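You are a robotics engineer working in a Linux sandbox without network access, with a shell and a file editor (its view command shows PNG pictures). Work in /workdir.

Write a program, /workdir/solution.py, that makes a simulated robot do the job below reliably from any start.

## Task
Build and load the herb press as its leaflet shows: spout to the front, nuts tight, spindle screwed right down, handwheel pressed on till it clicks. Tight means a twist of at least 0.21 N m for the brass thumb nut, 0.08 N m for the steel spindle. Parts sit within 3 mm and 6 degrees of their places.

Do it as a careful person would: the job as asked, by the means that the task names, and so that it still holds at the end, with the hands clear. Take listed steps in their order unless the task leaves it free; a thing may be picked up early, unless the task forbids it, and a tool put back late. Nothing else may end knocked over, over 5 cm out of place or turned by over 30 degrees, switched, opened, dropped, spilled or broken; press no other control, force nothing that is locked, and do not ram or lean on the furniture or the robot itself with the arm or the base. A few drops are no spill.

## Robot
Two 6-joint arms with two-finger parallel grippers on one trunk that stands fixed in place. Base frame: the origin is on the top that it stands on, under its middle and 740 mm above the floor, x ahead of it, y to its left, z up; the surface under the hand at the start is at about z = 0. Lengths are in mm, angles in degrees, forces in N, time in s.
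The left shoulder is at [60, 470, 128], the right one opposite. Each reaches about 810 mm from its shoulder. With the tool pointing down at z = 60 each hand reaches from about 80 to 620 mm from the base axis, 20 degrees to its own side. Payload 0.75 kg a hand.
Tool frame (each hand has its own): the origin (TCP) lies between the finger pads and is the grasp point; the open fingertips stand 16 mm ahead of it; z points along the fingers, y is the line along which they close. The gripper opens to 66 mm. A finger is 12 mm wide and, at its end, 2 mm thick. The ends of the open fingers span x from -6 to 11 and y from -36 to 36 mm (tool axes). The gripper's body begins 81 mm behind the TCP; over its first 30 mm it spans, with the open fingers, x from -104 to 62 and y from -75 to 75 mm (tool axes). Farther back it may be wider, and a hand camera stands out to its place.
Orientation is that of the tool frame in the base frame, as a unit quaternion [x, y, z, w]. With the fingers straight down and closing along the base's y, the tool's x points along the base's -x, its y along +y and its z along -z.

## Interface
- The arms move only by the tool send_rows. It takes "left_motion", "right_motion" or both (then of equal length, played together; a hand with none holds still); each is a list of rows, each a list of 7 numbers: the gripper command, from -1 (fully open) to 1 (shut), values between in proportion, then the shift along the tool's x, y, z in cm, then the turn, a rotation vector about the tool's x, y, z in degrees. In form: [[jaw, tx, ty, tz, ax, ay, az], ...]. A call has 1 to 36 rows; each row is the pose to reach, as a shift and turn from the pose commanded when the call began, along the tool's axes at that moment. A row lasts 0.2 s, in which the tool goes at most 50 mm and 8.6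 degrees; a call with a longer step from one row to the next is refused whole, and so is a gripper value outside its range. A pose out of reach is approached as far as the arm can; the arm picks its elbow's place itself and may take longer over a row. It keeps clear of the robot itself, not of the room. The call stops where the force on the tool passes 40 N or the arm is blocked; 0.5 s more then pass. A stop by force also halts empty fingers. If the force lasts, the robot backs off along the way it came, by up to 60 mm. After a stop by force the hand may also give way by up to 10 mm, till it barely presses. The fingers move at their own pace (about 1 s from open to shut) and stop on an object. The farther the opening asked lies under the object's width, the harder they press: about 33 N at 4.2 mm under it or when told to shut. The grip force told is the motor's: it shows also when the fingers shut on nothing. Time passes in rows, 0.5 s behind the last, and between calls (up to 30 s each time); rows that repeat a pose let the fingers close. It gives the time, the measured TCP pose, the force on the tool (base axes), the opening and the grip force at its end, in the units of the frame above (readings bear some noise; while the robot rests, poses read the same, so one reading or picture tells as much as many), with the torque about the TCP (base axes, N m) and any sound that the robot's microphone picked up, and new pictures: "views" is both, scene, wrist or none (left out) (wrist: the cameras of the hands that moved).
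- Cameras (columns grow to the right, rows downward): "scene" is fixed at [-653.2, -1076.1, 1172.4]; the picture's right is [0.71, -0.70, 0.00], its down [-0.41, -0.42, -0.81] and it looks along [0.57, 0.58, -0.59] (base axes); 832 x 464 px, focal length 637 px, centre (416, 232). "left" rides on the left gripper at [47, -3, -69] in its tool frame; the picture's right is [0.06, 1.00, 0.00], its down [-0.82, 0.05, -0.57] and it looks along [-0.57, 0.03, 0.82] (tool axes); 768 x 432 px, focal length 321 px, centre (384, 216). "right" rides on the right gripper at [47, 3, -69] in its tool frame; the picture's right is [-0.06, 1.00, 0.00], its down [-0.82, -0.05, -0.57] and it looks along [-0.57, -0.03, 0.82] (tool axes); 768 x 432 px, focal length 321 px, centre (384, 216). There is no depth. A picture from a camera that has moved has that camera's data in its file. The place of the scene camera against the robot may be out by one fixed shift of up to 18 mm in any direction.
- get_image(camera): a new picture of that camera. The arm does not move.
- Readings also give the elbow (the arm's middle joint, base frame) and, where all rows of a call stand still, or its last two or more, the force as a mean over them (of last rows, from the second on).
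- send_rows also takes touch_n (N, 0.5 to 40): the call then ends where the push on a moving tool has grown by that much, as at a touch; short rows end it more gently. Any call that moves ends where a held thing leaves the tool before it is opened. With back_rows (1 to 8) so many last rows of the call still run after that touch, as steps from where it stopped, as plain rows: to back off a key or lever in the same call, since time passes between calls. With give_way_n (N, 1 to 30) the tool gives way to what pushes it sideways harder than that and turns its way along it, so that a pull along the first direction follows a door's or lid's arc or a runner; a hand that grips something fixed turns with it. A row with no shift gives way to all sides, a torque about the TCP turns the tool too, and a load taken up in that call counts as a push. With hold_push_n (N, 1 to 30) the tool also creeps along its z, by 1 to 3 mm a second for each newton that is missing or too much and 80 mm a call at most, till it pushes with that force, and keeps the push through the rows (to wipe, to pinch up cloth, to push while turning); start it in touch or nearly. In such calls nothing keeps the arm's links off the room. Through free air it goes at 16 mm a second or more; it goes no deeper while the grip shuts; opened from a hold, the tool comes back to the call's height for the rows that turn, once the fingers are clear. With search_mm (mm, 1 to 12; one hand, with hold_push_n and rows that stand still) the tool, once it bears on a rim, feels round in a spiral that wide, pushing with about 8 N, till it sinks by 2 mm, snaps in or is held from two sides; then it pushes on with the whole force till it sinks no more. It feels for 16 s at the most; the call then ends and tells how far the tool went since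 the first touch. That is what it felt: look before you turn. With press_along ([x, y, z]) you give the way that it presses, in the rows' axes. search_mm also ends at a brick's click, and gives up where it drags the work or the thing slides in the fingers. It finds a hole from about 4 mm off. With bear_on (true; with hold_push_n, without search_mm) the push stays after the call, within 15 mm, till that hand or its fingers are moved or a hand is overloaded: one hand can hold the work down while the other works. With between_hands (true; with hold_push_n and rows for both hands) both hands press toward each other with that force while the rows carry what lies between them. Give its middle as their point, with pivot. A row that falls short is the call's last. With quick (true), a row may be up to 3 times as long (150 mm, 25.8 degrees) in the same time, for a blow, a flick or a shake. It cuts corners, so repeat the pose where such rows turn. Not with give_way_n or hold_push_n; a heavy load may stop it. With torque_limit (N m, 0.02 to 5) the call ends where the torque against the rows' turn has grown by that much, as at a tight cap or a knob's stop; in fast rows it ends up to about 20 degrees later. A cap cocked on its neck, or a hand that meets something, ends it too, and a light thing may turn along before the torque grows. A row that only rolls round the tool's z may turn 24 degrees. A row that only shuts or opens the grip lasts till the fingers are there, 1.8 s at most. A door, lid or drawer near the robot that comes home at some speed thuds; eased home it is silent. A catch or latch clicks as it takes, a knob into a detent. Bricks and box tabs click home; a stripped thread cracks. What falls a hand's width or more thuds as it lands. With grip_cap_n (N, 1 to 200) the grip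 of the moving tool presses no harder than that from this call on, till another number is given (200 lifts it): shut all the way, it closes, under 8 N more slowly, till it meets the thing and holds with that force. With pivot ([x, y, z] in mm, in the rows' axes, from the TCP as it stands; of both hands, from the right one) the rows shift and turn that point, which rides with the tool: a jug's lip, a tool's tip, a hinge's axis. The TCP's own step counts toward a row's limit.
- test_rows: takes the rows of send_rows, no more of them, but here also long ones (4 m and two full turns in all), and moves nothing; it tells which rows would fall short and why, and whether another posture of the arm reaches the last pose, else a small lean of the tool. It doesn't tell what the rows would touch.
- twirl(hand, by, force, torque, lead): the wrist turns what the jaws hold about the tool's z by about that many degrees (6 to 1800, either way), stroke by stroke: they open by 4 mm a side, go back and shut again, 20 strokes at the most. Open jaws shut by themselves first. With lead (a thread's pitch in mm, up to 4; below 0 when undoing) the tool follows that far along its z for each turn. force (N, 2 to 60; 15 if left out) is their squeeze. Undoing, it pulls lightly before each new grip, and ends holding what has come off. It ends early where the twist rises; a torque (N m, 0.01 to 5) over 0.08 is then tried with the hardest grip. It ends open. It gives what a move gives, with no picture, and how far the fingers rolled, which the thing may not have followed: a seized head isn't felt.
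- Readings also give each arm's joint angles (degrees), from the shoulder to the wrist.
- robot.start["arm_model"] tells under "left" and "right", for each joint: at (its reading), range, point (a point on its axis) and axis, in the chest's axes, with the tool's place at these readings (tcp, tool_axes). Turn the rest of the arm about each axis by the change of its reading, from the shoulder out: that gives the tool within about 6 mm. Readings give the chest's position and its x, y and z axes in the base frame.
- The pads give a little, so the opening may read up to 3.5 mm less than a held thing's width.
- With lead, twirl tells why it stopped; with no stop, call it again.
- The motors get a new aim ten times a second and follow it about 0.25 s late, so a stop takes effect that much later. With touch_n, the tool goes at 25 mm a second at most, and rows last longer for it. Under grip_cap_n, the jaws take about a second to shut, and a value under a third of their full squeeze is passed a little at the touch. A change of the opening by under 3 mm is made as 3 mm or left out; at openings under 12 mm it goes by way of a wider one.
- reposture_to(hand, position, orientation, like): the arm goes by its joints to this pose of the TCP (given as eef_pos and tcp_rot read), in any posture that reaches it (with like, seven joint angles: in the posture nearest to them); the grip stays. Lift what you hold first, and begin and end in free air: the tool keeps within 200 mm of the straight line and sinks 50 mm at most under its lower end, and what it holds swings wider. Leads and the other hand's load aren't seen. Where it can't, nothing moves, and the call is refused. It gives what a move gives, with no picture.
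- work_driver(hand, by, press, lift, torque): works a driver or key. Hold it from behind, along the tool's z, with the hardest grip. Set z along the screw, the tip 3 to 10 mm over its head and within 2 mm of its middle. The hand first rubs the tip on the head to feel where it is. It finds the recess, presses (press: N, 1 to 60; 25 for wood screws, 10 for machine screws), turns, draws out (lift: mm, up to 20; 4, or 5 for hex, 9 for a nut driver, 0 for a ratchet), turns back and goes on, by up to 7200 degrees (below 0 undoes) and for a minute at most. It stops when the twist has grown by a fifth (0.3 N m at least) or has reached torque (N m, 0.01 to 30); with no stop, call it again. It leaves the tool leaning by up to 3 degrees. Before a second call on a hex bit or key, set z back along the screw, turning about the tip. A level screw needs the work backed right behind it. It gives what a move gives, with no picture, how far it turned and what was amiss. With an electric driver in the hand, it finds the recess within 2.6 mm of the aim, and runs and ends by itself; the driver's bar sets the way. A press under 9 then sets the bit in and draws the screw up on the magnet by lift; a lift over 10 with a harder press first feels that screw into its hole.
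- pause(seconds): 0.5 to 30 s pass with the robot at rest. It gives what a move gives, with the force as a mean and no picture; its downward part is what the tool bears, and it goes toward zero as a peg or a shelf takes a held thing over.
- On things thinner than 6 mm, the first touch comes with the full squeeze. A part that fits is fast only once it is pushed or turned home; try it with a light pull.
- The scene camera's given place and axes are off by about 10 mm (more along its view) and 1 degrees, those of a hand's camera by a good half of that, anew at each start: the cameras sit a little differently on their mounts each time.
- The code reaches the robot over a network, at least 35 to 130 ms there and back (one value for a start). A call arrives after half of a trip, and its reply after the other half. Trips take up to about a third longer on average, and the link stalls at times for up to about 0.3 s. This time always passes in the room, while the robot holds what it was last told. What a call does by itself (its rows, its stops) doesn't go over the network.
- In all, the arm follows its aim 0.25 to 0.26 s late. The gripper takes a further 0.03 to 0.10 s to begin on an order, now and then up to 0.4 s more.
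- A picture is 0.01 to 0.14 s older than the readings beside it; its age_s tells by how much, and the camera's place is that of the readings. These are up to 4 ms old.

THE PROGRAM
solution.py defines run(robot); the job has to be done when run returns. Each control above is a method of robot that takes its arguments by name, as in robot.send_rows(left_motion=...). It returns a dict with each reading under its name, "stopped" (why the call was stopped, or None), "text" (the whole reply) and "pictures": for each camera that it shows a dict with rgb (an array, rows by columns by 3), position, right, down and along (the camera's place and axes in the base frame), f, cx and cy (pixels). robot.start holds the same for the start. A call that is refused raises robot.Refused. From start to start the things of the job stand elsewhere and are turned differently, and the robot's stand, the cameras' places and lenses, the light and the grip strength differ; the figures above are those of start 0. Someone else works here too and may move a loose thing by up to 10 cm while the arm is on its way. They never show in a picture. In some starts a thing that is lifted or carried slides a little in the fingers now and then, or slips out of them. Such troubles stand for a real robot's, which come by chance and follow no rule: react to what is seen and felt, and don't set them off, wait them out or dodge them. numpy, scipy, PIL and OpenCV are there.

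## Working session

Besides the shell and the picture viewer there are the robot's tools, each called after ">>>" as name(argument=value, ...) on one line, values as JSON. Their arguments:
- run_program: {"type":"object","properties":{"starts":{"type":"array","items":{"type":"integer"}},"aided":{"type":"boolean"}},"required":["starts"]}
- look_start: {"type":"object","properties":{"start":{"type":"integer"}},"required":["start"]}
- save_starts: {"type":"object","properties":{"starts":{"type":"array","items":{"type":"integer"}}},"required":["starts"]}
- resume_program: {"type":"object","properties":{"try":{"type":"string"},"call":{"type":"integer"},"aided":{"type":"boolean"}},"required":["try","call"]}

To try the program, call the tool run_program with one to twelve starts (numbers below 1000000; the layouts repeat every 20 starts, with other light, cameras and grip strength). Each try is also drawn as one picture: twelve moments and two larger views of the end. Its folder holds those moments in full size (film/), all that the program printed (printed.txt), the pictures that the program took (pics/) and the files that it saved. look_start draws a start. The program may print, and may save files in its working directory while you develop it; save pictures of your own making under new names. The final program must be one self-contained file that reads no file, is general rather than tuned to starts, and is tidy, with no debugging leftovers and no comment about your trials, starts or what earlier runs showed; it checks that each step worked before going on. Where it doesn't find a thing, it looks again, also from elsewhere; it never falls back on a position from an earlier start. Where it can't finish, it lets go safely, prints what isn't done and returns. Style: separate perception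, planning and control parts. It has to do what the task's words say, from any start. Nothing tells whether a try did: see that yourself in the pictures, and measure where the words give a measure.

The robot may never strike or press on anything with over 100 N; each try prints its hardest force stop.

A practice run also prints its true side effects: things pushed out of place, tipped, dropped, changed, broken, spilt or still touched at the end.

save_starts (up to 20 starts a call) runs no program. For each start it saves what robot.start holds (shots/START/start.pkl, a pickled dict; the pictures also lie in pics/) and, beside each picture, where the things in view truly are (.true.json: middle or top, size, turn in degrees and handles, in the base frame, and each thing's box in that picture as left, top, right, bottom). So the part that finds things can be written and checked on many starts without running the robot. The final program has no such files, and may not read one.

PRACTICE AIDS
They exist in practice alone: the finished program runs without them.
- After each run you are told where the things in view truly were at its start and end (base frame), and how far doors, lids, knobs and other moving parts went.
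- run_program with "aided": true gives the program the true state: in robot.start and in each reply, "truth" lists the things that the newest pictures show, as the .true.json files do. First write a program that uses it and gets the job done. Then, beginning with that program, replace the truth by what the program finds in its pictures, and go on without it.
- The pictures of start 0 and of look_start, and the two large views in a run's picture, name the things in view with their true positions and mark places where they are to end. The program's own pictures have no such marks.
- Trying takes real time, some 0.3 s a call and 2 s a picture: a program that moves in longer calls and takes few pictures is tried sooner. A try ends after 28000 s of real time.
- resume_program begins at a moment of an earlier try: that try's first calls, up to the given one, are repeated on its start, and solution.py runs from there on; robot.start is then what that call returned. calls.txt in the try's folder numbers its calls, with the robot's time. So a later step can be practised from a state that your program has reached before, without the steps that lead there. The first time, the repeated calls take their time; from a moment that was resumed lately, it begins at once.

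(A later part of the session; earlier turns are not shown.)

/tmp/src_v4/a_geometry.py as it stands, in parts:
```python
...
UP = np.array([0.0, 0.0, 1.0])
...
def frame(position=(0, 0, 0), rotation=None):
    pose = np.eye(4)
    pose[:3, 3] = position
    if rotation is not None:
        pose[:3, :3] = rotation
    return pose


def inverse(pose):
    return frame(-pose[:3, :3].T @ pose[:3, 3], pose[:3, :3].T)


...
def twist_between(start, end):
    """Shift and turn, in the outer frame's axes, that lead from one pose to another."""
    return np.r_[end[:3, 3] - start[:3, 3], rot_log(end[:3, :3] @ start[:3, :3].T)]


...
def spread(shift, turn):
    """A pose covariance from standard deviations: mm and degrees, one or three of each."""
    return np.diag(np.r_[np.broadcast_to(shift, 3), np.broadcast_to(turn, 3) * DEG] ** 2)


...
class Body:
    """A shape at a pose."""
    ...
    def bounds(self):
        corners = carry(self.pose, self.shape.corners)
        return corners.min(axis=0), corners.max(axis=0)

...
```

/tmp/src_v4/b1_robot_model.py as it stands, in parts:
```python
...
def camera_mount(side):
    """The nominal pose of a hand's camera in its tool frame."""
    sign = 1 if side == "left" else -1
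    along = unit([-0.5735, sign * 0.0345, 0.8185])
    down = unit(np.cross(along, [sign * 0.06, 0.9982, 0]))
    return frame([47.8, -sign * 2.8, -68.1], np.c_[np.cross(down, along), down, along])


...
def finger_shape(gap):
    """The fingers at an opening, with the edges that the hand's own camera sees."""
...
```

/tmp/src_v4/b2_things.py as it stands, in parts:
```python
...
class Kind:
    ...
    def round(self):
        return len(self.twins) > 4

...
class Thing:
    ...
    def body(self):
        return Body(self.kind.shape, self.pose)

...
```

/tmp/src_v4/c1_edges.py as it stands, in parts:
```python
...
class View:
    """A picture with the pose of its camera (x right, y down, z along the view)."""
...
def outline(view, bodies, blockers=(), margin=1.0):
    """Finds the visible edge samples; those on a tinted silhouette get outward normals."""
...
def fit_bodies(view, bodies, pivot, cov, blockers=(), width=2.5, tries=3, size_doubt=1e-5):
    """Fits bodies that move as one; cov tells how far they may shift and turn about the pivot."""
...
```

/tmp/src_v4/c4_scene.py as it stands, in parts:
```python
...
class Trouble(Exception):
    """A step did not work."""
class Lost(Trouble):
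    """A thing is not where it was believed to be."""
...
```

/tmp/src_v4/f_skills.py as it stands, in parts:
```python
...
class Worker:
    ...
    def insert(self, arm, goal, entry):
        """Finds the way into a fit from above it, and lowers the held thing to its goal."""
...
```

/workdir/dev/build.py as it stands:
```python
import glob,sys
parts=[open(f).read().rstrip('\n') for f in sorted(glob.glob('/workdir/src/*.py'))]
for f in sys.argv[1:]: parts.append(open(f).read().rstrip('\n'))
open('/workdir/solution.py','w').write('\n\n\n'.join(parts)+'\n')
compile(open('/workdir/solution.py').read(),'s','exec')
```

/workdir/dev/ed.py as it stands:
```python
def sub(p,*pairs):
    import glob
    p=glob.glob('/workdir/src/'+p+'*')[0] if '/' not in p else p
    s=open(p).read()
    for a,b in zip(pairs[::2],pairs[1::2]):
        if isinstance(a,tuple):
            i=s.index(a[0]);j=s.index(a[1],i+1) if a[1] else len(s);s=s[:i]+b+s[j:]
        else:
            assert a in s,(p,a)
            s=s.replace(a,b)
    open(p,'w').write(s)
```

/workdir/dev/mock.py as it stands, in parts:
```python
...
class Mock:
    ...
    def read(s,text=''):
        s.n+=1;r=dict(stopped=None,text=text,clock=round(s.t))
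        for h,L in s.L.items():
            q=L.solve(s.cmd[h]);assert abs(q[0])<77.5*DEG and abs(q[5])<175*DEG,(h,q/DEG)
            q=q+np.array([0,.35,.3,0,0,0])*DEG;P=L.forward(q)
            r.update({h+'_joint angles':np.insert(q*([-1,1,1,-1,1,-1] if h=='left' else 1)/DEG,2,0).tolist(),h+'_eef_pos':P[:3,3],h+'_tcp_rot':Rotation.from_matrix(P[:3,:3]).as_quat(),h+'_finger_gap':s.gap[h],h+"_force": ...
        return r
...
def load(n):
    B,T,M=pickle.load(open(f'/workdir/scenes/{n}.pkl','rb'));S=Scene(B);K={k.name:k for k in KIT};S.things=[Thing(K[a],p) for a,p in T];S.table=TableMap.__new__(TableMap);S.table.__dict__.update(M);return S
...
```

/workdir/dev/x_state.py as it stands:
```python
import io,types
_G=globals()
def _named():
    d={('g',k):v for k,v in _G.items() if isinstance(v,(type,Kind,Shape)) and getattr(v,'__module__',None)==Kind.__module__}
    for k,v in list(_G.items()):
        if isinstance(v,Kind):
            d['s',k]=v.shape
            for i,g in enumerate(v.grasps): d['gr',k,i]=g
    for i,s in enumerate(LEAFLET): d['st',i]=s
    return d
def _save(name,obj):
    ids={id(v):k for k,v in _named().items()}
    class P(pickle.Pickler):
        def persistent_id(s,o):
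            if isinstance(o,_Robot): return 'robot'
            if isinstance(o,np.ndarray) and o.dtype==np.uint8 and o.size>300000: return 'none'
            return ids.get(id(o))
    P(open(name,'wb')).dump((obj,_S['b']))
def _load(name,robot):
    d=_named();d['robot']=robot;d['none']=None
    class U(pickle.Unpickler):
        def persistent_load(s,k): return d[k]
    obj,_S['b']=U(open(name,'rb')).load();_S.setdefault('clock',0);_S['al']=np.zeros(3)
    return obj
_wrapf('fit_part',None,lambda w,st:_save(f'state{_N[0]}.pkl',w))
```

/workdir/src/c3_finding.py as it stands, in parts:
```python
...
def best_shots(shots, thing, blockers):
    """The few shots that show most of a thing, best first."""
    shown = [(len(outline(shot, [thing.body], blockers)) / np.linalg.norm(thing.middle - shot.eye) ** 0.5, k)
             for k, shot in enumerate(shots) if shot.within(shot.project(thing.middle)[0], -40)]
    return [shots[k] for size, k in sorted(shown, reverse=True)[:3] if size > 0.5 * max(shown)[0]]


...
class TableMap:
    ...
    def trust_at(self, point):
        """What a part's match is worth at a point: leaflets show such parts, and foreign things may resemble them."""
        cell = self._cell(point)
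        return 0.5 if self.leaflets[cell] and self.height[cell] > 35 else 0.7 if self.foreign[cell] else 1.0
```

```bash
cd /workdir && python3 - <<'E'
import sys
sys.path.insert(0,'dev')
from ed import sub
sub('c2_', '''        """Finds the camera's place on the hand from where it sees the fingers."""
        nominal, twists = camera_mount(self.side), []
        for shot in shots:
            view = View(shot.picture, nominal)
            fit = fit_bodies(view, [Body(finger_shape(round(shot.gap, 1)))], view.eye, spread(4, 0.4), width=9)
            twists.append((fit.score, twist_between(nominal, inverse(fit.motion) @ nominal)))
''','''        """Finds the camera's place on the hand, which may be well forward or back, from where it sees the fingers."""
        nominal, twists = camera_mount(self.side), []
        for shot in shots:
            view, fingers = View(shot.picture, None), Body(finger_shape(round(shot.gap, 1)))
            for forward in (-14, -7, 0, 7, 14, 21):
                view.pose = nominal @ frame(forward * UP)
                fit = fit_bodies(view, [fingers], view.eye, spread(4, 0.4), width=9)
                twists.append((fit.score, twist_between(nominal, inverse(fit.motion) @ view.pose)))
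''')
sub('c3_', '''    The place is that of the best match; of the poses at that place, the one that explains most edges wins.
    A match counts for less if it leans far, where the thing was missed before, and on other things.
    """
    kind, found = lost.kind, [(0.0, lost)]
''','''    The place is that of the best match, which counts for less where the thing was missed before; of the poses at
    that place, the one that explains most edges wins. A match is trusted less if it leans far or lies on other things.
    """
    kind, found = lost.kind, [(0.0, lost)]
''','''            trust *= 0.8 ** sum(np.linalg.norm(option.middle - miss) < 12 for miss in lost.misses[:-1])
            trust *= table.trust_at(option.middle)
            if option.body.bounds[0][2] > -4 and all(np.linalg.norm(option.middle - other) > 14 for other in siblings):
                found.append((trust * score, option))
    score, best = max(found, key=lambda match: match[0])
    shots = best_shots(shots, best, known)
    rivals = [((share - 0.2) * sum(len(outline(shot, [thing.body], known)) for shot in shots), thing.pose)
              for share, thing in found if share >= 0.8 * score and np.linalg.norm(thing.middle - best.middle) < 20]
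    return score, max(rivals, key=lambda rival: rival[0])[1]
''','''            if option.body.bounds[0][2] > -4 and all(np.linalg.norm(option.middle - other) > 14 for other in siblings):
                found.append((trust * table.trust_at(option.middle) * score, option))
    worth = [score * 0.8 ** sum(np.linalg.norm(thing.middle - miss) < 20 for miss in lost.misses[:-1])
             for score, thing in found]
    score, best = found[np.argmax(worth)]
    shots = best_shots(shots, best, known)
    rivals = [((share - 0.2) * sum(len(outline(shot, [thing.body], known)) for shot in shots), thing.pose)
              for share, thing in found if share >= 0.8 * score and np.linalg.norm(thing.middle - best.middle) < 20]
    return max(worth), max(rivals, key=lambda rival: rival[0])[1]
''')
sub('d_', '''raise Trouble(f"no way was found to bring the {kind.name} to its place")''','''raise Lost(thing, "can't be brought to its place as it seems to lie")''')
E
python3 dev/build.py && python3 dev/lint.py | grep -v '^comment'
cat > /tmp/ext.py <<'E'
import pickle,numpy as np,cv2,glob
np.set_printoptions(precision=1,suppress=True,linewidth=200)
o=pickle.load(open('/tmp/mounts0.pkl','rb'))+pickle.load(open('/tmp/mounts1.pkl','rb'))
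rows=[]
for x in o:
    s=pickle.load(open(x[0],'rb'));p=s['pictures'][x[1]];rgb=p['rgb'].astype(np.float32)
    g=rgb[:,:,1];lap=g-cv2.medianBlur(g,3)
    dark=g[300:420,10:100] if 0 else g
    noise=1.48*np.median(np.abs(g-cv2.GaussianBlur(g,(0,0),1.5))[330:400,20:120])
    gx=cv2.Sobel(g,-1,1,0);gb=cv2.Sobel(cv2.GaussianBlur(g,(0,0),2),-1,1,0)
    sharp=np.percentile(abs(gx),99.7)/np.percentile(abs(gb),99.7)
    t=x[3]
    rows.append((x[0].split('/')[1]+x[1][0],[-0.57*t[0]+0.82*t[2],t[1],0.82*t[0]+0.57*t[2],np.percentile(g,80),noise*10,sharp*10,p['f'],np.percentile(rgb[:,:,0],80)/np.percentile(rgb[:,:,2],80)*10]))
A=np.array([r[1] for r in rows])
for k,n in enumerate('forward lateral up bright noise sharp f cast'.split()):
    i=np.argsort(A[:,k]);print(n,np.percentile(A[:,k],[5,50,95]),'low',[(rows[j][0],round(A[j,k],1)) for j in i[:4]],'high',[(rows[j][0],round(A[j,k],1)) for j in i[::-1][:4]])
E
timeout 300 python3 /tmp/ext.py | sed 's/np.float64//g'
```

```text
local __init__ cells
local __init__ cells
2540
forward [-11.5   0.1  11. ] low [('100078r', (-13.9)), ('100120l', (-13.9)), ('100079l', (-13.9)), ('100000l', (-13.9))] high [('100118r', (17.8)), ('100047l', (17.2)), ('100098r', (17.1)), ('100116l', (16.8))]
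lateral [-5.6 -0.1  5.8] low [('10r', (-9.3)), ('100011l', (-7.9)), ('100051l', (-7.8)), ('100020l', (-7.6))] high [('100066r', (9.6)), ('100032r', (8.9)), ('100098l', (8.2)), ('100058r', (8.1))]
up [-6.5 -0.8  4.3] low [('100112r', (-8.1)), ('100066r', (-8.1)), ('100007l', (-8.0)), ('100000l', (-8.0))] high [('15l', (8.8)), ('9l', (8.1)), ('100085r', (6.5)), ('100025r', (6.5))]
bright [140.9 169.5 203. ] low [('100067r', (111.0)), ('100046r', (116.0)), ('100044l', (119.0)), ('100018r', (121.0))] high [('17r', (237.0)), ('100045r', (221.0)), ('100001r', (218.0)), ('100062l', (214.0))]
noise [ 8.  14.8 28.5] low [('100063l', (6.6)), ('100115l', (6.7)), ('100123l', (6.8)), ('100024r', (6.8))] high [('100099r', (89.5)), ('100055r', (47.6)), ('100033r', (46.6)), ('100022r', (41.9))]
sharp [19.7 25.7 31.5] low [('100125l', (18.0)), ('100115l', (18.5)), ('100133r', (18.6)), ('100053r', (18.8))] high [('2r', (34.5)), ('100090l', (33.7)), ('18l', (33.2)), ('6l', (33.0))]
f [320.6 320.6 320.6] low [('0l', (320.6)), ('0r', (320.6)), ('10l', (320.6)), ('10r', (320.6))] high [('9r', (320.6)), ('9l', (320.6)), ('7r', (320.6)), ('7l', (320.6))]
cast [11.8 13.4 15.5] low [('100037l', (9.8)), ('100110r', (10.7)), ('100123l', (10.9)), ('16l', (11.1))] high [('100094r', (17.4)), ('100007l', (17.4)), ('100046r', (16.5)), ('100129l', (16.1))]
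```

```bash
cd /workdir && python3 dev/build.py dev/x_log.py dev/x_state.py
```

```text
(no output)
```

>>> run_program(starts=[51005,100118,100047,100000,100066,100067,100125,100094], aided=true)

```text
start 51005: the program ran to its end; ended at 1149 s after 750 calls; force stops 0; side effects: none; picture: runs/068_start51005/film.png
truly, at the start (base frame, mm): drip pan middle [199.0, -193.0, 10.0], turned -20.0 degrees; brass sieve middle [331.0, 315.0, 27.0], turned -96.0 degrees; perforated cylinder middle [342.0, -210.0, 30.0], turned -147.0 degrees; herb bag middle [482.0, -35.0, 10.0], turned 118.0 degrees; white divider middle [322.0, 236.0, 25.0], turned -96.0 degrees; herb bag middle [408.0, -123.0, 10.0], turned 23.0 degrees; steel ram middle [472.0, -229.0, 15.0], turned -92.0 degrees; black pillar middle [467.0, 300.0, 59.0], turned -96.0 degrees; black pillar middle [461.0, 243.0, 59.0], turned -96.0 degrees; blue crossbeam middle [182.0, 73.0, 9.0], turned 126.0 degrees; brass thumb nut middle [403.0, 314.0, 18.0], turned -96.0 degrees; brass thumb nut middle [398.0, 264.0, 18.0], turned -96.0 degrees; steel spindle middle [400.0, 210.0, 47.0], turned -96.0 degrees; red handwheel middle [197.0, 285.0, 9.0], turned 57.0 degrees; wooden parts board middle [388.0, 263.0, 20.0], turned -96.0 degrees; green sprayer middle [280.0, -405.0, 46.0], turned -59.0 degrees
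truly, at the end (base frame, mm): drip pan middle [339.0, 50.0, 24.0], turned -89.0 degrees; brass sieve middle [350.0, 51.0, 23.0], turned -111.0 degrees; perforated cylinder middle [350.0, 51.0, 53.0], turned -12.0 degrees; steel ram middle [351.0, 51.0, 83.0], turned -77.0 degrees; black pillar middle [350.0, -22.0, 63.0], turned -126.0 degrees; black pillar middle [350.0, 123.0, 63.0], turned -112.0 degrees; blue crossbeam middle [349.0, 51.0, 121.0], turned 90.0 degrees; brass thumb nut middle [350.0, 122.0, 137.0], turned -131.0 degrees; brass thumb nut middle [350.0, -22.0, 137.0], turned -86.0 degrees; steel spindle middle [349.0, 51.0, 137.0], turned -81.0 degrees; red handwheel middle [349.0, 51.0, 173.0], turned 57.0 degrees; green sprayer middle [280.0, -455.0, 46.0], turned -28.0 degrees; green sprayer middle [230.0, -455.0, 46.0], turned 65.0 degrees; green sprayer middle [280.0, -405.0, 46.0], turned -59.0 degrees; green sprayer middle [280.0, -505.0, 46.0], turned 3.0 degrees; green sprayer middle [230.0, -405.0, 46.0], turned 34.0 degrees
Trying again: the herb bag is not where it was.
The thumb nut is tightened to 0.39 N m.
The thumb nut is tightened to 0.36 N m.
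The spindle is tightened to 0.28 N m.
The handwheel has clicked home.
The press is built and loaded.

start 100118: the program ran to its end; ended at 1248 s after 795 calls; force stops 0; side effects: none; picture: runs/068_start100118/film.png
truly, at the start (base frame, mm): drip pan middle [145.0, -35.0, 10.0], turned 85.0 degrees; brass sieve middle [330.0, 378.0, 27.0], turned -94.0 degrees; perforated cylinder middle [463.0, -195.0, 30.0], turned -129.0 degrees; herb bag middle [611.0, -239.0, 10.0], turned 11.0 degrees; white divider middle [324.0, 298.0, 25.0], turned -94.0 degrees; herb bag middle [429.0, -296.0, 10.0], turned -157.0 degrees; steel ram middle [457.0, 3.0, 15.0], turned 77.0 degrees; black pillar middle [466.0, 369.0, 59.0], turned -94.0 degrees; black pillar middle [462.0, 312.0, 59.0], turned -94.0 degrees; blue crossbeam middle [135.0, 93.0, 9.0], turned -173.0 degrees; brass thumb nut middle [402.0, 380.0, 18.0], turned -94.0 degrees; brass thumb nut middle [398.0, 330.0, 18.0], turned -94.0 degrees; steel spindle middle [403.0, 276.0, 47.0], turned -94.0 degrees; red handwheel middle [195.0, 226.0, 9.0], turned -65.0 degrees; wooden parts board middle [388.0, 329.0, 20.0], turned -94.0 degrees; press leaflet middle [615.0, 98.0, 133.0], turned -89.0 degrees
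truly, at the end (base frame, mm): drip pan middle [340.0, 50.0, 24.0], turned -92.0 degrees; brass sieve middle [350.0, 50.0, 23.0], turned -19.0 degrees; perforated cylinder middle [350.0, 50.0, 53.0], turned 20.0 degrees; steel ram middle [349.0, 49.0, 83.0], turned 93.0 degrees; black pillar middle [350.0, 122.0, 63.0], turned -124.0 degrees; black pillar middle [350.0, -22.0, 63.0], turned -124.0 degrees; blue crossbeam middle [349.0, 51.0, 121.0], turned -90.0 degrees; brass thumb nut middle [350.0, 122.0, 137.0], turned -155.0 degrees; brass thumb nut middle [350.0, -22.0, 137.0], turned -143.0 degrees; steel spindle middle [349.0, 51.0, 137.0], turned -125.0 degrees; red handwheel middle [349.0, 51.0, 173.0], turned -65.0 degrees; green sprayer middle [280.0, -455.0, 46.0], turned -28.0 degrees; green sprayer middle [230.0, -455.0, 46.0], turned 65.0 degrees; green sprayer middle [280.0, -405.0, 46.0], turned -59.0 degrees; green sprayer middle [280.0, -505.0, 46.0], turned 3.0 degrees; green sprayer middle [230.0, -405.0, 46.0], turned 34.0 degrees
The thumb nut is tightened to 0.33 N m.
The thumb nut is tightened to 0.35 N m.
The spindle is tightened to 0.29 N m.
The handwheel has clicked home.
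The press is built and loaded.

start 100047: the program ran to its end; ended at 1341 s after 819 calls; force stops 0; side effects: none; picture: runs/068_start100047/film.png
truly, at the start (base frame, mm): drip pan middle [284.0, -278.0, 10.0], turned -105.0 degrees; brass sieve middle [323.0, 272.0, 27.0], turned -88.0 degrees; perforated cylinder middle [432.0, -239.0, 30.0], turned -92.0 degrees; herb bag middle [463.0, 42.0, 10.0], turned 150.0 degrees; white divider middle [326.0, 192.0, 25.0], turned -88.0 degrees; herb bag middle [483.0, -365.0, 10.0], turned -111.0 degrees; steel ram middle [549.0, -258.0, 15.0], turned 149.0 degrees; black pillar middle [460.0, 276.0, 59.0], turned -88.0 degrees; black pillar middle [462.0, 219.0, 59.0], turned -88.0 degrees; blue crossbeam middle [167.0, -78.0, 9.0], turned 142.0 degrees; brass thumb nut middle [414.0, 283.0, 18.0], turned -145.0 degrees; brass thumb nut middle [397.0, 231.0, 18.0], turned -88.0 degrees; steel spindle middle [407.0, 177.0, 47.0], turned -88.0 degrees; red handwheel middle [119.0, 101.0, 9.0], turned 160.0 degrees; wooden parts board middle [387.0, 229.0, 20.0], turned -88.0 degrees; green sprayer middle [280.0, -505.0, 46.0], turned -59.0 degrees
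truly, at the end (base frame, mm): drip pan middle [338.0, -50.0, 24.0], turned -90.0 degrees; brass sieve middle [350.0, -50.0, 23.0], turned -85.0 degrees; perforated cylinder middle [350.0, -51.0, 53.0], turned -78.0 degrees; steel ram middle [350.0, -51.0, 83.0], turned 134.0 degrees; black pillar middle [350.0, -122.0, 63.0], turned -144.0 degrees; black pillar middle [350.0, 23.0, 63.0], turned -118.0 degrees; blue crossbeam middle [350.0, -50.0, 121.0], turned -90.0 degrees; brass thumb nut middle [350.0, 22.0, 137.0], turned 167.0 degrees; brass thumb nut middle [350.0, -122.0, 137.0], turned 132.0 degrees; steel spindle middle [350.0, -50.0, 137.0], turned -99.0 degrees; red handwheel middle [350.0, -50.0, 173.0], turned -139.0 degrees; green sprayer middle [280.0, -505.0, 46.0], turned -59.0 degrees; green sprayer middle [230.0, -505.0, 46.0], turned 34.0 degrees; green sprayer middle [280.0, -555.0, 46.0], turned -28.0 degrees; green sprayer middle [230.0, -555.0, 46.0], turned 65.0 degrees; white roller ball middle [245.0, 430.0, 19.0], turned 90.0 degrees
Trying again: the divider slipped from the fingers.
The thumb nut is tightened to 0.35 N m.
The thumb nut is tightened to 0.33 N m.
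The spindle is tightened to 0.25 N m.
The handwheel has clicked home.
The press is built and loaded.

start 100000: the program ran to its end; ended at 1250 s after 800 calls; force stops 0; side effects: none; picture: runs/068_start100000/film.png
truly, at the start (base frame, mm): drip pan middle [142.0, -177.0, 10.0], turned -128.0 degrees; brass sieve middle [348.0, 334.0, 27.0], turned -92.0 degrees; perforated cylinder middle [261.0, -24.0, 30.0], turned 30.0 degrees; herb bag middle [474.0, 65.0, 10.0], turned 128.0 degrees; white divider middle [346.0, 254.0, 25.0], turned -92.0 degrees; herb bag middle [476.0, -361.0, 10.0], turned -87.0 degrees; steel ram middle [305.0, -103.0, 15.0], turned 4.0 degrees; black pillar middle [485.0, 330.0, 59.0], turned -92.0 degrees; black pillar middle [483.0, 273.0, 59.0], turned -92.0 degrees; blue crossbeam middle [406.0, -154.0, 9.0], turned -103.0 degrees; brass thumb nut middle [420.0, 339.0, 18.0], turned -92.0 degrees; brass thumb nut middle [419.0, 289.0, 18.0], turned -92.0 degrees; steel spindle middle [425.0, 235.0, 47.0], turned -92.0 degrees; wooden parts board middle [409.0, 287.0, 20.0], turned -92.0 degrees; green sprayer middle [280.0, -405.0, 46.0], turned -59.0 degrees; green sprayer middle [230.0, -405.0, 46.0], turned 34.0 degrees
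truly, at the end (base frame, mm): drip pan middle [340.0, 50.0, 24.0], turned -92.0 degrees; brass sieve middle [350.0, 49.0, 23.0], turned 164.0 degrees; perforated cylinder middle [350.0, 49.0, 53.0], turned 30.0 degrees; steel ram middle [349.0, 48.0, 83.0], turned 34.0 degrees; black pillar middle [350.0, 122.0, 63.0], turned -122.0 degrees; black pillar middle [349.0, -22.0, 63.0], turned -120.0 degrees; blue crossbeam middle [349.0, 50.0, 121.0], turned 90.0 degrees; brass thumb nut middle [350.0, 122.0, 137.0], turned -141.0 degrees; brass thumb nut middle [350.0, -22.0, 137.0], turned -81.0 degrees; steel spindle middle [349.0, 50.0, 137.0], turned -121.0 degrees; red handwheel middle [349.0, 50.0, 173.0], turned 58.0 degrees; green sprayer middle [280.0, -455.0, 46.0], turned -28.0 degrees; green sprayer middle [230.0, -455.0, 46.0], turned 65.0 degrees; green sprayer middle [280.0, -405.0, 46.0], turned -59.0 degrees; green sprayer middle [280.0, -505.0, 46.0], turned 3.0 degrees; green sprayer middle [230.0, -405.0, 46.0], turned 34.0 degrees
The thumb nut is tightened to 0.36 N m.
The thumb nut is tightened to 0.32 N m.
The spindle is tightened to 0.26 N m.
The handwheel has clicked home.
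The press is built and loaded.

start 100066: the program ran to its end; ended at 1272 s after 821 calls; force stops 0; side effects: none; picture: runs/068_start100066/film.png
truly, at the start (base frame, mm): drip pan middle [251.0, -208.0, 10.0], turned -121.0 degrees; brass sieve middle [334.0, 355.0, 27.0], turned -93.0 degrees; perforated cylinder middle [330.0, -324.0, 30.0], turned -93.0 degrees; herb bag middle [378.0, -180.0, 10.0], turned -112.0 degrees; white divider middle [330.0, 275.0, 25.0], turned -93.0 degrees; herb bag middle [541.0, -202.0, 10.0], turned -27.0 degrees; steel ram middle [241.0, -75.0, 15.0], turned 10.0 degrees; black pillar middle [471.0, 347.0, 59.0], turned -93.0 degrees; black pillar middle [468.0, 290.0, 59.0], turned -93.0 degrees; blue crossbeam middle [99.0, 134.0, 9.0], turned -118.0 degrees; brass thumb nut middle [407.0, 357.0, 18.0], turned -93.0 degrees; brass thumb nut middle [404.0, 308.0, 18.0], turned -93.0 degrees; steel spindle middle [409.0, 253.0, 47.0], turned -93.0 degrees; red handwheel middle [216.0, 166.0, 9.0], turned 114.0 degrees; green sprayer middle [280.0, -405.0, 46.0], turned -59.0 degrees; green sprayer middle [230.0, -405.0, 46.0], turned 34.0 degrees
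truly, at the end (base frame, mm): drip pan middle [340.0, 50.0, 24.0], turned -89.0 degrees; brass sieve middle [350.0, 50.0, 23.0], turned 161.0 degrees; perforated cylinder middle [350.0, 49.0, 53.0], turned 57.0 degrees; steel ram middle [351.0, 50.0, 83.0], turned 115.0 degrees; black pillar middle [349.0, -22.0, 63.0], turned -138.0 degrees; black pillar middle [351.0, 122.0, 63.0], turned -123.0 degrees; blue crossbeam middle [349.0, 51.0, 121.0], turned -90.0 degrees; brass thumb nut middle [350.0, 122.0, 137.0], turned -156.0 degrees; brass thumb nut middle [350.0, -22.0, 137.0], turned -97.0 degrees; steel spindle middle [349.0, 51.0, 137.0], turned -123.0 degrees; red handwheel middle [349.0, 51.0, 173.0], turned 113.0 degrees; green sprayer middle [280.0, -455.0, 46.0], turned -28.0 degrees; green sprayer middle [230.0, -455.0, 46.0], turned 65.0 degrees; green sprayer middle [280.0, -405.0, 46.0], turned -59.0 degrees; green sprayer middle [230.0, -405.0, 46.0], turned 34.0 degrees; green sprayer middle [280.0, -505.0, 46.0], turned 3.0 degrees
The thumb nut is tightened to 0.33 N m.
The thumb nut is tightened to 0.34 N m.
The spindle is tightened to 0.23 N m.
The handwheel has clicked home.
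The press is built and loaded.

start 100067: the program ran to its end; ended at 1298 s after 799 calls; force stops 0; side effects: none; picture: runs/068_start100067/film.png
truly, at the start (base frame, mm): drip pan middle [284.0, -278.0, 10.0], turned -105.0 degrees; brass sieve middle [323.0, 272.0, 27.0], turned -88.0 degrees; perforated cylinder middle [432.0, -239.0, 30.0], turned -92.0 degrees; herb bag middle [463.0, 42.0, 10.0], turned 150.0 degrees; white divider middle [326.0, 192.0, 25.0], turned -88.0 degrees; herb bag middle [483.0, -365.0, 10.0], turned -111.0 degrees; steel ram middle [549.0, -258.0, 15.0], turned 149.0 degrees; black pillar middle [460.0, 276.0, 59.0], turned -88.0 degrees; black pillar middle [462.0, 219.0, 59.0], turned -88.0 degrees; blue crossbeam middle [167.0, -78.0, 9.0], turned 142.0 degrees; brass thumb nut middle [397.0, 231.0, 18.0], turned -88.0 degrees; steel spindle middle [407.0, 177.0, 47.0], turned -88.0 degrees; red handwheel middle [119.0, 101.0, 9.0], turned 160.0 degrees; green sprayer middle [280.0, -505.0, 46.0], turned -59.0 degrees; wooden parts board middle [387.0, 229.0, 20.0], turned -88.0 degrees; green sprayer middle [280.0, -555.0, 46.0], turned -28.0 degrees
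truly, at the end (base frame, mm): drip pan middle [339.0, -51.0, 24.0], turned -90.0 degrees; brass sieve middle [350.0, -50.0, 23.0], turned -88.0 degrees; perforated cylinder middle [350.0, -50.0, 53.0], turned -63.0 degrees; steel ram middle [349.0, -51.0, 83.0], turned 134.0 degrees; black pillar middle [350.0, -122.0, 63.0], turned -141.0 degrees; black pillar middle [350.0, 23.0, 63.0], turned -119.0 degrees; blue crossbeam middle [349.0, -50.0, 121.0], turned -90.0 degrees; brass thumb nut middle [350.0, 22.0, 137.0], turned 167.0 degrees; brass thumb nut middle [350.0, -122.0, 137.0], turned 135.0 degrees; red handwheel middle [349.0, -50.0, 173.0], turned -140.0 degrees; green sprayer middle [280.0, -505.0, 46.0], turned -59.0 degrees; green sprayer middle [230.0, -505.0, 46.0], turned 34.0 degrees; green sprayer middle [280.0, -555.0, 46.0], turned -28.0 degrees; green sprayer middle [230.0, -555.0, 46.0], turned 65.0 degrees; white roller ball middle [245.0, 430.0, 19.0], turned 90.0 degrees; green sprayer middle [280.0, -605.0, 46.0], turned 3.0 degrees
Trying again: the herb bag is not where it was.
The thumb nut is tightened to 0.34 N m.
The thumb nut is tightened to 0.28 N m.
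The spindle is tightened to 0.26 N m.
The handwheel has clicked home.
The press is built and loaded.

start 100125: the program ran to its end; ended at 1219 s after 740 calls; force stops 0; side effects: none; picture: runs/068_start100125/film.png
truly, at the start (base frame, mm): drip pan middle [199.0, -193.0, 10.0], turned -20.0 degrees; brass sieve middle [331.0, 315.0, 27.0], turned -96.0 degrees; perforated cylinder middle [342.0, -210.0, 30.0], turned -147.0 degrees; herb bag middle [482.0, -35.0, 10.0], turned 118.0 degrees; white divider middle [322.0, 236.0, 25.0], turned -96.0 degrees; herb bag middle [408.0, -123.0, 10.0], turned 23.0 degrees; steel ram middle [472.0, -229.0, 15.0], turned -92.0 degrees; black pillar middle [467.0, 300.0, 59.0], turned -96.0 degrees; black pillar middle [461.0, 243.0, 59.0], turned -96.0 degrees; blue crossbeam middle [182.0, 73.0, 9.0], turned 126.0 degrees; brass thumb nut middle [403.0, 314.0, 18.0], turned -96.0 degrees; brass thumb nut middle [398.0, 264.0, 18.0], turned -96.0 degrees; steel spindle middle [400.0, 210.0, 47.0], turned -96.0 degrees; red handwheel middle [197.0, 285.0, 9.0], turned 57.0 degrees; green sprayer middle [280.0, -405.0, 46.0], turned -59.0 degrees; wooden parts board middle [388.0, 263.0, 20.0], turned -96.0 degrees
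truly, at the end (base frame, mm): drip pan middle [340.0, 49.0, 24.0], turned -89.0 degrees; brass sieve middle [350.0, 49.0, 23.0], turned -22.0 degrees; perforated cylinder middle [350.0, 50.0, 53.0], turned -13.0 degrees; steel ram middle [350.0, 50.0, 83.0], turned -78.0 degrees; black pillar middle [350.0, -21.0, 63.0], turned -125.0 degrees; black pillar middle [350.0, 123.0, 63.0], turned -111.0 degrees; blue crossbeam middle [349.0, 50.0, 121.0], turned 90.0 degrees; brass thumb nut middle [350.0, 122.0, 137.0], turned -160.0 degrees; brass thumb nut middle [350.0, -22.0, 137.0], turned -85.0 degrees; steel spindle middle [349.0, 50.0, 137.0], turned -81.0 degrees; red handwheel middle [349.0, 50.0, 173.0], turned 57.0 degrees; green sprayer middle [280.0, -455.0, 46.0], turned -28.0 degrees; green sprayer middle [230.0, -455.0, 46.0], turned 65.0 degrees; green sprayer middle [280.0, -405.0, 46.0], turned -59.0 degrees; green sprayer middle [280.0, -505.0, 46.0], turned 3.0 degrees; green sprayer middle [230.0, -405.0, 46.0], turned 34.0 degrees
Trying again: the herb bag is not where it was.
Trying again: the ram slipped from the fingers.
The thumb nut is tightened to 0.32 N m.
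The thumb nut is tightened to 0.32 N m.
The spindle is tightened to 0.28 N m.
The handwheel has clicked home.
The press is built and loaded.

start 100094: the program ran to its end; ended at 1177 s after 748 calls; force stops 0; side effects: none; picture: runs/068_start100094/film.png
truly, at the start (base frame, mm): drip pan middle [149.0, -259.0, 10.0], turned -77.0 degrees; brass sieve middle [347.0, 364.0, 27.0], turned -93.0 degrees; perforated cylinder middle [477.0, -176.0, 30.0], turned 130.0 degrees; herb bag middle [454.0, -93.0, 10.0], turned -95.0 degrees; white divider middle [343.0, 284.0, 25.0], turned -93.0 degrees; herb bag middle [476.0, 27.0, 10.0], turned -39.0 degrees; steel ram middle [367.0, -115.0, 15.0], turned 161.0 degrees; black pillar middle [484.0, 358.0, 59.0], turned -93.0 degrees; black pillar middle [481.0, 301.0, 59.0], turned -93.0 degrees; blue crossbeam middle [197.0, -18.0, 9.0], turned -132.0 degrees; brass thumb nut middle [420.0, 368.0, 18.0], turned -93.0 degrees; brass thumb nut middle [417.0, 318.0, 18.0], turned -93.0 degrees; steel spindle middle [422.0, 263.0, 47.0], turned -93.0 degrees; red handwheel middle [165.0, 196.0, 9.0], turned -158.0 degrees; green sprayer middle [280.0, -405.0, 46.0], turned -59.0 degrees; green sprayer middle [230.0, -405.0, 46.0], turned 34.0 degrees
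truly, at the end (base frame, mm): drip pan middle [340.0, 49.0, 24.0], turned -90.0 degrees; brass sieve middle [350.0, 50.0, 23.0], turned 147.0 degrees; perforated cylinder middle [350.0, 49.0, 53.0], turned -125.0 degrees; steel ram middle [349.0, 49.0, 83.0], turned 146.0 degrees; black pillar middle [349.0, 122.0, 63.0], turned -123.0 degrees; black pillar middle [349.0, -22.0, 63.0], turned -121.0 degrees; blue crossbeam middle [350.0, 50.0, 121.0], turned -90.0 degrees; brass thumb nut middle [350.0, 122.0, 137.0], turned -143.0 degrees; brass thumb nut middle [350.0, -22.0, 137.0], turned -97.0 degrees; red handwheel middle [350.0, 50.0, 173.0], turned -142.0 degrees; green sprayer middle [280.0, -455.0, 46.0], turned -28.0 degrees; green sprayer middle [230.0, -455.0, 46.0], turned 65.0 degrees; green sprayer middle [280.0, -405.0, 46.0], turned -59.0 degrees; green sprayer middle [280.0, -505.0, 46.0], turned 3.0 degrees; green sprayer middle [230.0, -405.0, 46.0], turned 34.0 degrees; green sprayer middle [230.0, -505.0, 46.0], turned 96.0 degrees
The thumb nut is tightened to 0.38 N m.
The thumb nut is tightened to 0.33 N m.
The spindle is tightened to 0.22 N m.
The handwheel has clicked home.
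The press is built and loaded.
```

```bash
cd /workdir; for r in runs/068_*; do echo $r $(tail -1 $r/trace.txt); grep -E "TROUBLE|STOP|thud|crack" $r/trace.txt | cut -c1-200; done; echo; grep -E "tight" runs/068_start100067/trace.txt | cut -c1-260; echo; grep -E "tight" runs/068_start100125/trace.txt | cut -c1-260; echo;  grep -E "tight" runs/068_start100094/trace.txt | cut -c1-260; grep -h "gripped" runs/068_*/trace.txt | awk '{print $5}' | sort | uniq -c | sort -rn | head -20
```

```text
runs/068_start100000 end 800 1250.1 1729 57
   #481 send_rows {'torque_limit': 0.1} STOP stopped in row 13 (left hand): the torque grew by the amount asked; the commanded pose is now the measured one
   #612 send_rows {'torque_limit': 0.1} STOP stopped in row 14 (right hand): the torque grew by the amount asked; the commanded pose is now the measured one
   #732 send_rows {'torque_limit': 0.1} STOP stopped in row 11 (left hand): the torque grew by the amount asked; the commanded pose is now the measured one
runs/068_start100047 end 819 1340.5 1964 60
   #174 send_rows {} STOP stopped in row 5 (left hand): the held thing left the tool; the commanded pose is now the measured one
  #174 TROUBLE the divider slipped from the fingers
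   #473 send_rows {'torque_limit': 0.1} STOP stopped in row 13 (left hand): the torque grew by the amount asked; the commanded pose is now the measured one
   #611 send_rows {'torque_limit': 0.1} STOP stopped in row 13 (right hand): the torque grew by the amount asked; the commanded pose is now the measured one
   #739 send_rows {'torque_limit': 0.1} STOP stopped in row 10 (right hand): the torque grew by the amount asked; the commanded pose is now the measured one
runs/068_start100066 end 821 1271.9 1812 56
   #478 send_rows {'torque_limit': 0.1} STOP stopped in row 12 (left hand): the torque grew by the amount asked; the commanded pose is now the measured one
   #622 send_rows {'torque_limit': 0.1} STOP stopped in row 12 (right hand): the torque grew by the amount asked; the commanded pose is now the measured one
   #752 send_rows {'torque_limit': 0.1} STOP stopped in row 11 (left hand): the torque grew by the amount asked; the commanded pose is now the measured one
runs/068_start100067 end 799 1298.4 1950 63
  #128 TROUBLE the herb bag is not where it was
   #475 send_rows {'torque_limit': 0.1} STOP stopped in row 13 (left hand): the torque grew by the amount asked; the commanded pose is now the measured one
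   #614 send_rows {'torque_limit': 0.1} STOP stopped in row 13 (right hand): the torque grew by the amount asked; the commanded pose is now the measured one
   #723 send_rows {'torque_limit': 0.1} STOP stopped in row 10 (right hand): the torque grew by the amount asked; the commanded pose is now the measured one
runs/068_start100094 end 748 1177.0 1637 55
   #421 send_rows {'torque_limit': 0.1} STOP stopped in row 11 (left hand): the torque grew by the amount asked; the commanded pose is now the measured one
   #540 send_rows {'torque_limit': 0.1} STOP stopped in row 12 (right hand): the torque grew by the amount asked; the commanded pose is now the measured one
   #674 send_rows {'torque_limit': 0.1} STOP stopped in row 10 (left hand): the torque grew by the amount asked; the commanded pose is now the measured one
runs/068_start100118 end 795 1248.3 1894 66
   #451 send_rows {'torque_limit': 0.1} STOP stopped in row 12 (left hand): the torque grew by the amount asked; the commanded pose is now the measured one
   #574 send_rows {'torque_limit': 0.1} STOP stopped in row 26 (right hand): the torque grew by the amount asked; the commanded pose is now the measured one
   #593 send_rows {'torque_limit': 0.1} STOP stopped in row 19 (right hand): the torque grew by the amount asked; the commanded pose is now the measured one
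   #712 send_rows {'torque_limit': 0.1} STOP stopped in row 11 (left hand): the torque grew by the amount asked; the commanded pose is now the measured one
runs/068_start100125 end 740 1218.8 1669 79
  #127 TROUBLE the herb bag is not where it was
   #231 send_rows {} STOP stopped in row 4 (right hand): the held thing left the tool; the commanded pose is now the measured one
  #231 TROUBLE the ram slipped from the fingers
   #448 send_rows {'torque_limit': 0.1} STOP stopped in row 11 (left hand): the torque grew by the amount asked; the commanded pose is now the measured one
   #564 send_rows {'torque_limit': 0.1} STOP stopped in row 11 (right hand): the torque grew by the amount asked; the commanded pose is now the measured one
   #679 send_rows {'torque_limit': 0.1} STOP stopped in row 11 (left hand): the torque grew by the amount asked; the commanded pose is now the measured one
runs/068_start51005 end 750 1149.2 1745 61
  #145 TROUBLE the herb bag is not where it was
   #450 send_rows {'torque_limit': 0.1} STOP stopped in row 12 (left hand): the torque grew by the amount asked; the commanded pose is now the measured one
   #565 send_rows {'torque_limit': 0.1} STOP stopped in row 12 (right hand): the torque grew by the amount asked; the commanded pose is now the measured one
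   #678 send_rows {'torque_limit': 0.1} STOP stopped in row 11 (left hand): the torque grew by the amount asked; the commanded pose is now the measured one

 -45:0.11 -42:0.15 -38:0.20 -35:0.24 -32:0.27 -29:0.32 -25:0.37 tight True
 -159:0.37 -155:0.31 tight True
 -52:0.19 -49:0.22 -45:0.30 -42:0.25 -38:0.18 -34:0.16 -31:0.28 tight True
 -159:0.33 -154:0.24 -151:0.24 -147:0.21 -144:0.26 tight True
 -87:0.13 -83:0.20 -80:0.31 tight True
 -158:0.32 -154:0.19 tight True

 -70:0.18 -66:0.27 -63:0.28 -60:0.29 -56:0.30 -53:0.29 -49:0.20 -45:0.20 tight True
 -158:0.14 -154:0.14 -151:0.18 -148:0.32 -145:0.32 tight True
 -69:0.13 -66:0.18 -62:0.20 -59:0.23 -56:0.24 -53:0.27 -50:0.37 tight True
 -159:0.30 -155:0.28 -151:0.21 -147:0.16 -144:0.15 tight True
 -73:0.14 -70:0.17 -67:0.31 tight True
 -159:0.32 -155:0.25 tight True

 -69:0.18 -65:0.23 -62:0.26 -59:0.33 -56:0.35 tight True
 -158:0.21 -154:0.17 -151:0.15 -148:0.25 -145:0.33 -142:0.42 tight True
 -66:0.17 -63:0.26 -60:0.26 -56:0.35 -53:0.32 tight True
 -158:0.23 -154:0.16 -150:0.14 -147:0.26 -144:0.33 -141:0.26 -137:0.27 -133:0.20 -129:0.12 tight True
 -90:0.15 -87:0.16 -83:0.16 -80:0.25 tight True
 -158:0.24 -154:0.21 tight True
     14 32.8
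     13 33.2
     12 32.7
     11 33.0
     10 33.1
     10 32.9
      8 32.6
      7 33.3
      4 33.4
      4 27.9
      4 27.3
      3 33.6
      3 27.8
      3 27.2
      3 27.1
      3 27.0
      3 26.9
      2 33.5
      2 32.5
      2 32.4
```

```bash
cd /workdir && for r in runs/0[3-6]*; do [ -f $r/trace.txt ] && grep -h "gripped" $r/trace.txt | awk -v r=${r##*start} '{if(m==""||$5<m)m=$5; if($5>M)M=$5} END{if(m!="")print r,m,M}'; done | sort -u -k1,1 | sort -k2 -n | head -14 | tr '\n' ';'; echo; cat runs/0[4-6]*/printed.txt | grep "nut is tight" | awk '{print $7}' | sort | uniq -c | tr '\n' ';'; echo; for r in runs/068_*; do echo $r; grep -E "CHECKED" $r/trace.txt | sed -E 's/.*true//' | tr '\n' ' ' | sed 's/tilt /t/g' | cut -c1-420; echo; done; grep -h "inside" runs/068_*/trace.txt | cut -c1-170 | awk 'NR%3==0'
```

```text
1 [-1.4 [-1.4;5 0.1 28.7;10 25.5 26.6;100047 26.1 27.3;8 26.7 27.1;100125 27.3 28.4;20 28.3 29.7;13 30.5 31.4;16 30.5 31.3;3 31.3 32.8;4016 31.4 32.5;4 31.6 31.6;100067 32.2 33.6;100118 32.2 33.7;
      1 0.28;     10 0.32;     18 0.33;     13 0.34;     12 0.35;     22 0.36;      6 0.37;     11 0.38;      5 0.39;      2 0.40;      3 0.41;      1 0.42;
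runs/068_start100000
[-11 1 24] t0 yaw -92.0 [0 -1 23] t0 [0 -1 53] t0 [1 -1 33] t0 [0 -1 46] t0 [0 -2 59] t0 [-1 -2 83] t0 [0 72 63] t0 [-1 -72 63] t0 [0 1 121] t0 yaw 90.0 [0 72 145] t0 [0 72 137] t0 [0 -72 145] t0 [0 -72 137] t0 [-1 0 146] t0 [-1 0 137] t0 [-1 0 174] t0 [-1 0 173] t0 

runs/068_start100047
[-11 -1 24] t0 yaw -90.0 [-1 0 23] t0 [-1 -1 53] t0 [0 1 33] t0 [0 -1 46] t0 [-1 -2 59] t0 [0 -1 83] t0 [0 73 63] t0 [0 -72 63] t0 [0 0 121] t0 yaw -90.0 [0 72 145] t0 [0 72 137] t0 [0 -72 145] t0 [0 -72 137] t0 [0 0 146] t0 [0 0 137] t0 [0 0 174] t0 [0 0 173] t0 

runs/068_start100066
[-10 0 24] t0 yaw -89.0 [0 0 23] t0 [0 0 53] t0 [1 1 33] t0 [1 -1 46] t0 [-1 -1 59] t0 [1 0 83] t0 [1 72 63] t0 [-1 -71 63] t0 [-1 1 121] t0 yaw -90.0 [0 72 145] t0 [0 72 137] t0 [0 -72 145] t0 [0 -72 137] t0 [-1 1 146] t0 [-1 1 137] t0 [-1 1 174] t0 [-1 1 173] t0 

runs/068_start100067
[-11 -1 24] t0 yaw -90.0 [0 0 23] t0 [-1 0 53] t0 [-1 0 33] t0 [0 0 46] t0 [-1 1 59] t0 [-1 -1 83] t0 [0 73 63] t0 [0 -72 63] t0 [0 0 121] t0 yaw -90.0 [0 72 145] t0 [0 72 137] t0 [0 -72 145] t0 [0 -72 137] t0 [-1 0 146] t0 [-1 0 137] t0 [-1 0 174] t0 [-1 0 173] t0 

runs/068_start100094
[-10 -1 24] t0 yaw -90.0 [0 0 23] t0 [0 0 53] t0 [0 0 33] t0 [0 -1 46] t0 [-1 1 59] t0 [-1 -1 83] t0 [-1 72 63] t0 [0 -71 63] t0 [0 0 121] t0 yaw -90.0 [0 72 145] t0 [0 72 137] t0 [0 -72 145] t0 [0 -72 137] t0 [0 0 146] t0 [0 0 137] t0 [0 0 174] t0 [0 0 173] t0 

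runs/068_start100118
[-10 0 24] t0 yaw -92.0 [0 -1 23] t0 [0 0 53] t0 [-2 0 33] t0 [-1 0 46] t0 [-1 -1 59] t0 [-1 -1 83] t0 [0 72 63] t0 [0 -72 63] t0 [-1 1 121] t0 yaw -90.0 [0 72 145] t0 [0 72 137] t0 [0 -72 145] t0 [0 -72 137] t0 [-1 1 146] t0 [-1 1 137] t0 [-1 0 174] t0 [-1 1 173] t0 

runs/068_start100125
[-10 -1 24] t0 yaw -89.0 [0 -1 23] t0 [0 0 53] t0 [0 1 33] t0 [0 0 46] t0 [0 -1 59] t0 [0 0 83] t0 [0 73 63] t0 [0 -71 63] t0 [-1 0 121] t0 yaw 90.0 [0 72 145] t0 [0 72 137] t0 [0 -72 145] t0 [0 -72 137] t0 [-1 0 146] t0 [-1 0 137] t0 [-1 0 174] t0 [-1 0 173] t0 

runs/068_start51005
[-12 0 24] t0 yaw -89.0 [-1 1 23] t0 [0 1 53] t0 [-1 2 33] t0 [1 1 46] t0 [0 1 59] t0 [1 1 83] t0 [0 73 63] t0 [0 -72 63] t0 [-1 1 121] t0 yaw 90.0 [0 72 145] t0 [0 72 137] t0 [0 -72 145] t0 [0 -72 137] t0 [-1 1 146] t0 [-1 1 137] t0 [0 1 174] t0 [-1 1 173] t0 

     inside True 160 [0.19 -0.28 -1.46] [0.00 0.99 0.00]  err[0.9 0.8 0.0] true[0 -2 59] tilt 0
     inside True 160 [0.21 -0.36 -1.48] [0.03 0.95 0.00]  err[0.9 2.0 0.0] true[-1 -2 59] tilt 0
     inside True 160 [0.23 -0.37 -1.68] [0.01 0.98 0.00]  err[-0.1 0.5 0.0] true[-1 -1 59] tilt 0
     inside True 160 [0.23 -0.41 -1.68] [0.07 0.85 0.00]  err[0.2 -1.1 0.0] true[-1 1 59] tilt 0
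     inside True 160 [0.21 -0.32 -1.25] [0.03 0.93 0.00]  err[0.1 -0.7 0.0] true[-1 1 59] tilt 0
     inside True 148 [0.20 -0.32 -1.31] [0.00 0.99 0.00]  err[-0.4 1.3 0.0] true[-1 -1 59] tilt 0
     inside True 160 [0.18 -0.30 -1.51] [0.01 0.99 0.00]  err[0.2 0.8 0.0] true[0 -1 59] tilt 0
     inside True 160 [0.20 -0.31 -1.17] [0.03 0.95 0.00]  err[0.3 0.2 0.0] true[0 1 59] tilt 0
```

```bash
cd /workdir && python3 - <<'E'
import re,glob,numpy as np
np.set_printoptions(precision=2,suppress=True,linewidth=200)
for f in sorted(glob.glob('runs/068_*/trace.txt')):
    t=open(f).read()
    loc=[(m[0],float(m[1]),np.array(m[2].split(),float)) for m in re.findall(r'locate ([a-z ]+?) ([\d.]+)/\d+ \[.*?\]\[.*?\] err\[(.*?)\]',t)]
    hold=[np.array(m.split(),float) for m in re.findall(r'hold True.*err\[(.*?)\]',t)]
    dips=[float(m) for m in re.findall(r'short ([-\d.]+)',t)]
    F=np.array([eval(m) for m in re.findall(r'F (\[.*?\])',t)])
    worst=sorted(loc,key=lambda l:l[1])[:3]
    print(f[14:-10],'loc err max',np.abs([l[2] for l in loc if np.abs(l[2]).max()<30]).max(0),'low',[(w[0],w[1]) for w in worst],'hold',np.abs(hold).max(0),'holdFalse',t.count('hold False'),'alignFalse',t.count('align False'),'dips>2.2',sum(d>2.2 for d in dips),'F',np.abs(F).max(0))
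E
```

```text
100000 loc err max [1.  2.1 1.9] low [('drip pan', 0.52), ('ram', 0.54), ('ram', 0.55)] hold [1.5 1.9 1.5] holdFalse 0 alignFalse 3 dips>2.2 6 F [ 5.4  7.2 20.5]
100047 loc err max [1.1 1.  2.9] low [('cylinder', 0.5), ('spindle', 0.52), ('spindle', 0.52)] hold [1.5 1.  1.8] holdFalse 0 alignFalse 2 dips>2.2 4 F [ 4.4  6.1 20.5]
100066 loc err max [1.4 0.9 1.7] low [('drip pan', 0.46), ('ram', 0.51), ('spindle', 0.51)] hold [1.2 1.5 1.5] holdFalse 0 alignFalse 4 dips>2.2 6 F [ 3.7  5.6 19.2]
100067 loc err max [2.8 1.6 2.3] low [('cylinder', 0.41), ('spindle', 0.43), ('spindle', 0.47)] hold [2.7 0.9 1.7] holdFalse 0 alignFalse 3 dips>2.2 10 F [ 4.4  6.6 20.1]
100094 loc err max [1.  1.3 1.7] low [('drip pan', 0.48), ('spindle', 0.48), ('spindle', 0.5)] hold [0.9 1.2 1.3] holdFalse 0 alignFalse 0 dips>2.2 4 F [ 4.1  6.1 21.5]
100118 loc err max [1.6 1.5 2.3] low [('ram', 0.41), ('cylinder', 0.48), ('ram', 0.48)] hold [1.  1.3 2.7] holdFalse 0 alignFalse 6 dips>2.2 4 F [ 3.4  5.5 22.5]
100125 loc err max [1.5 2.  2.7] low [('spindle', 0.4), ('spindle', 0.45), ('spindle', 0.45)] hold [1.3 1.  1.9] holdFalse 0 alignFalse 0 dips>2.2 6 F [ 4.   6.5 21.7]
51005 loc err max [1.6 1.7 1.6] low [('spindle', 0.52), ('ram', 0.54), ('ram', 0.54)] hold [1.3 1.  2. ] holdFalse 0 alignFalse 1 dips>2.2 3 F [ 3.8  7.1 20.5]
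```

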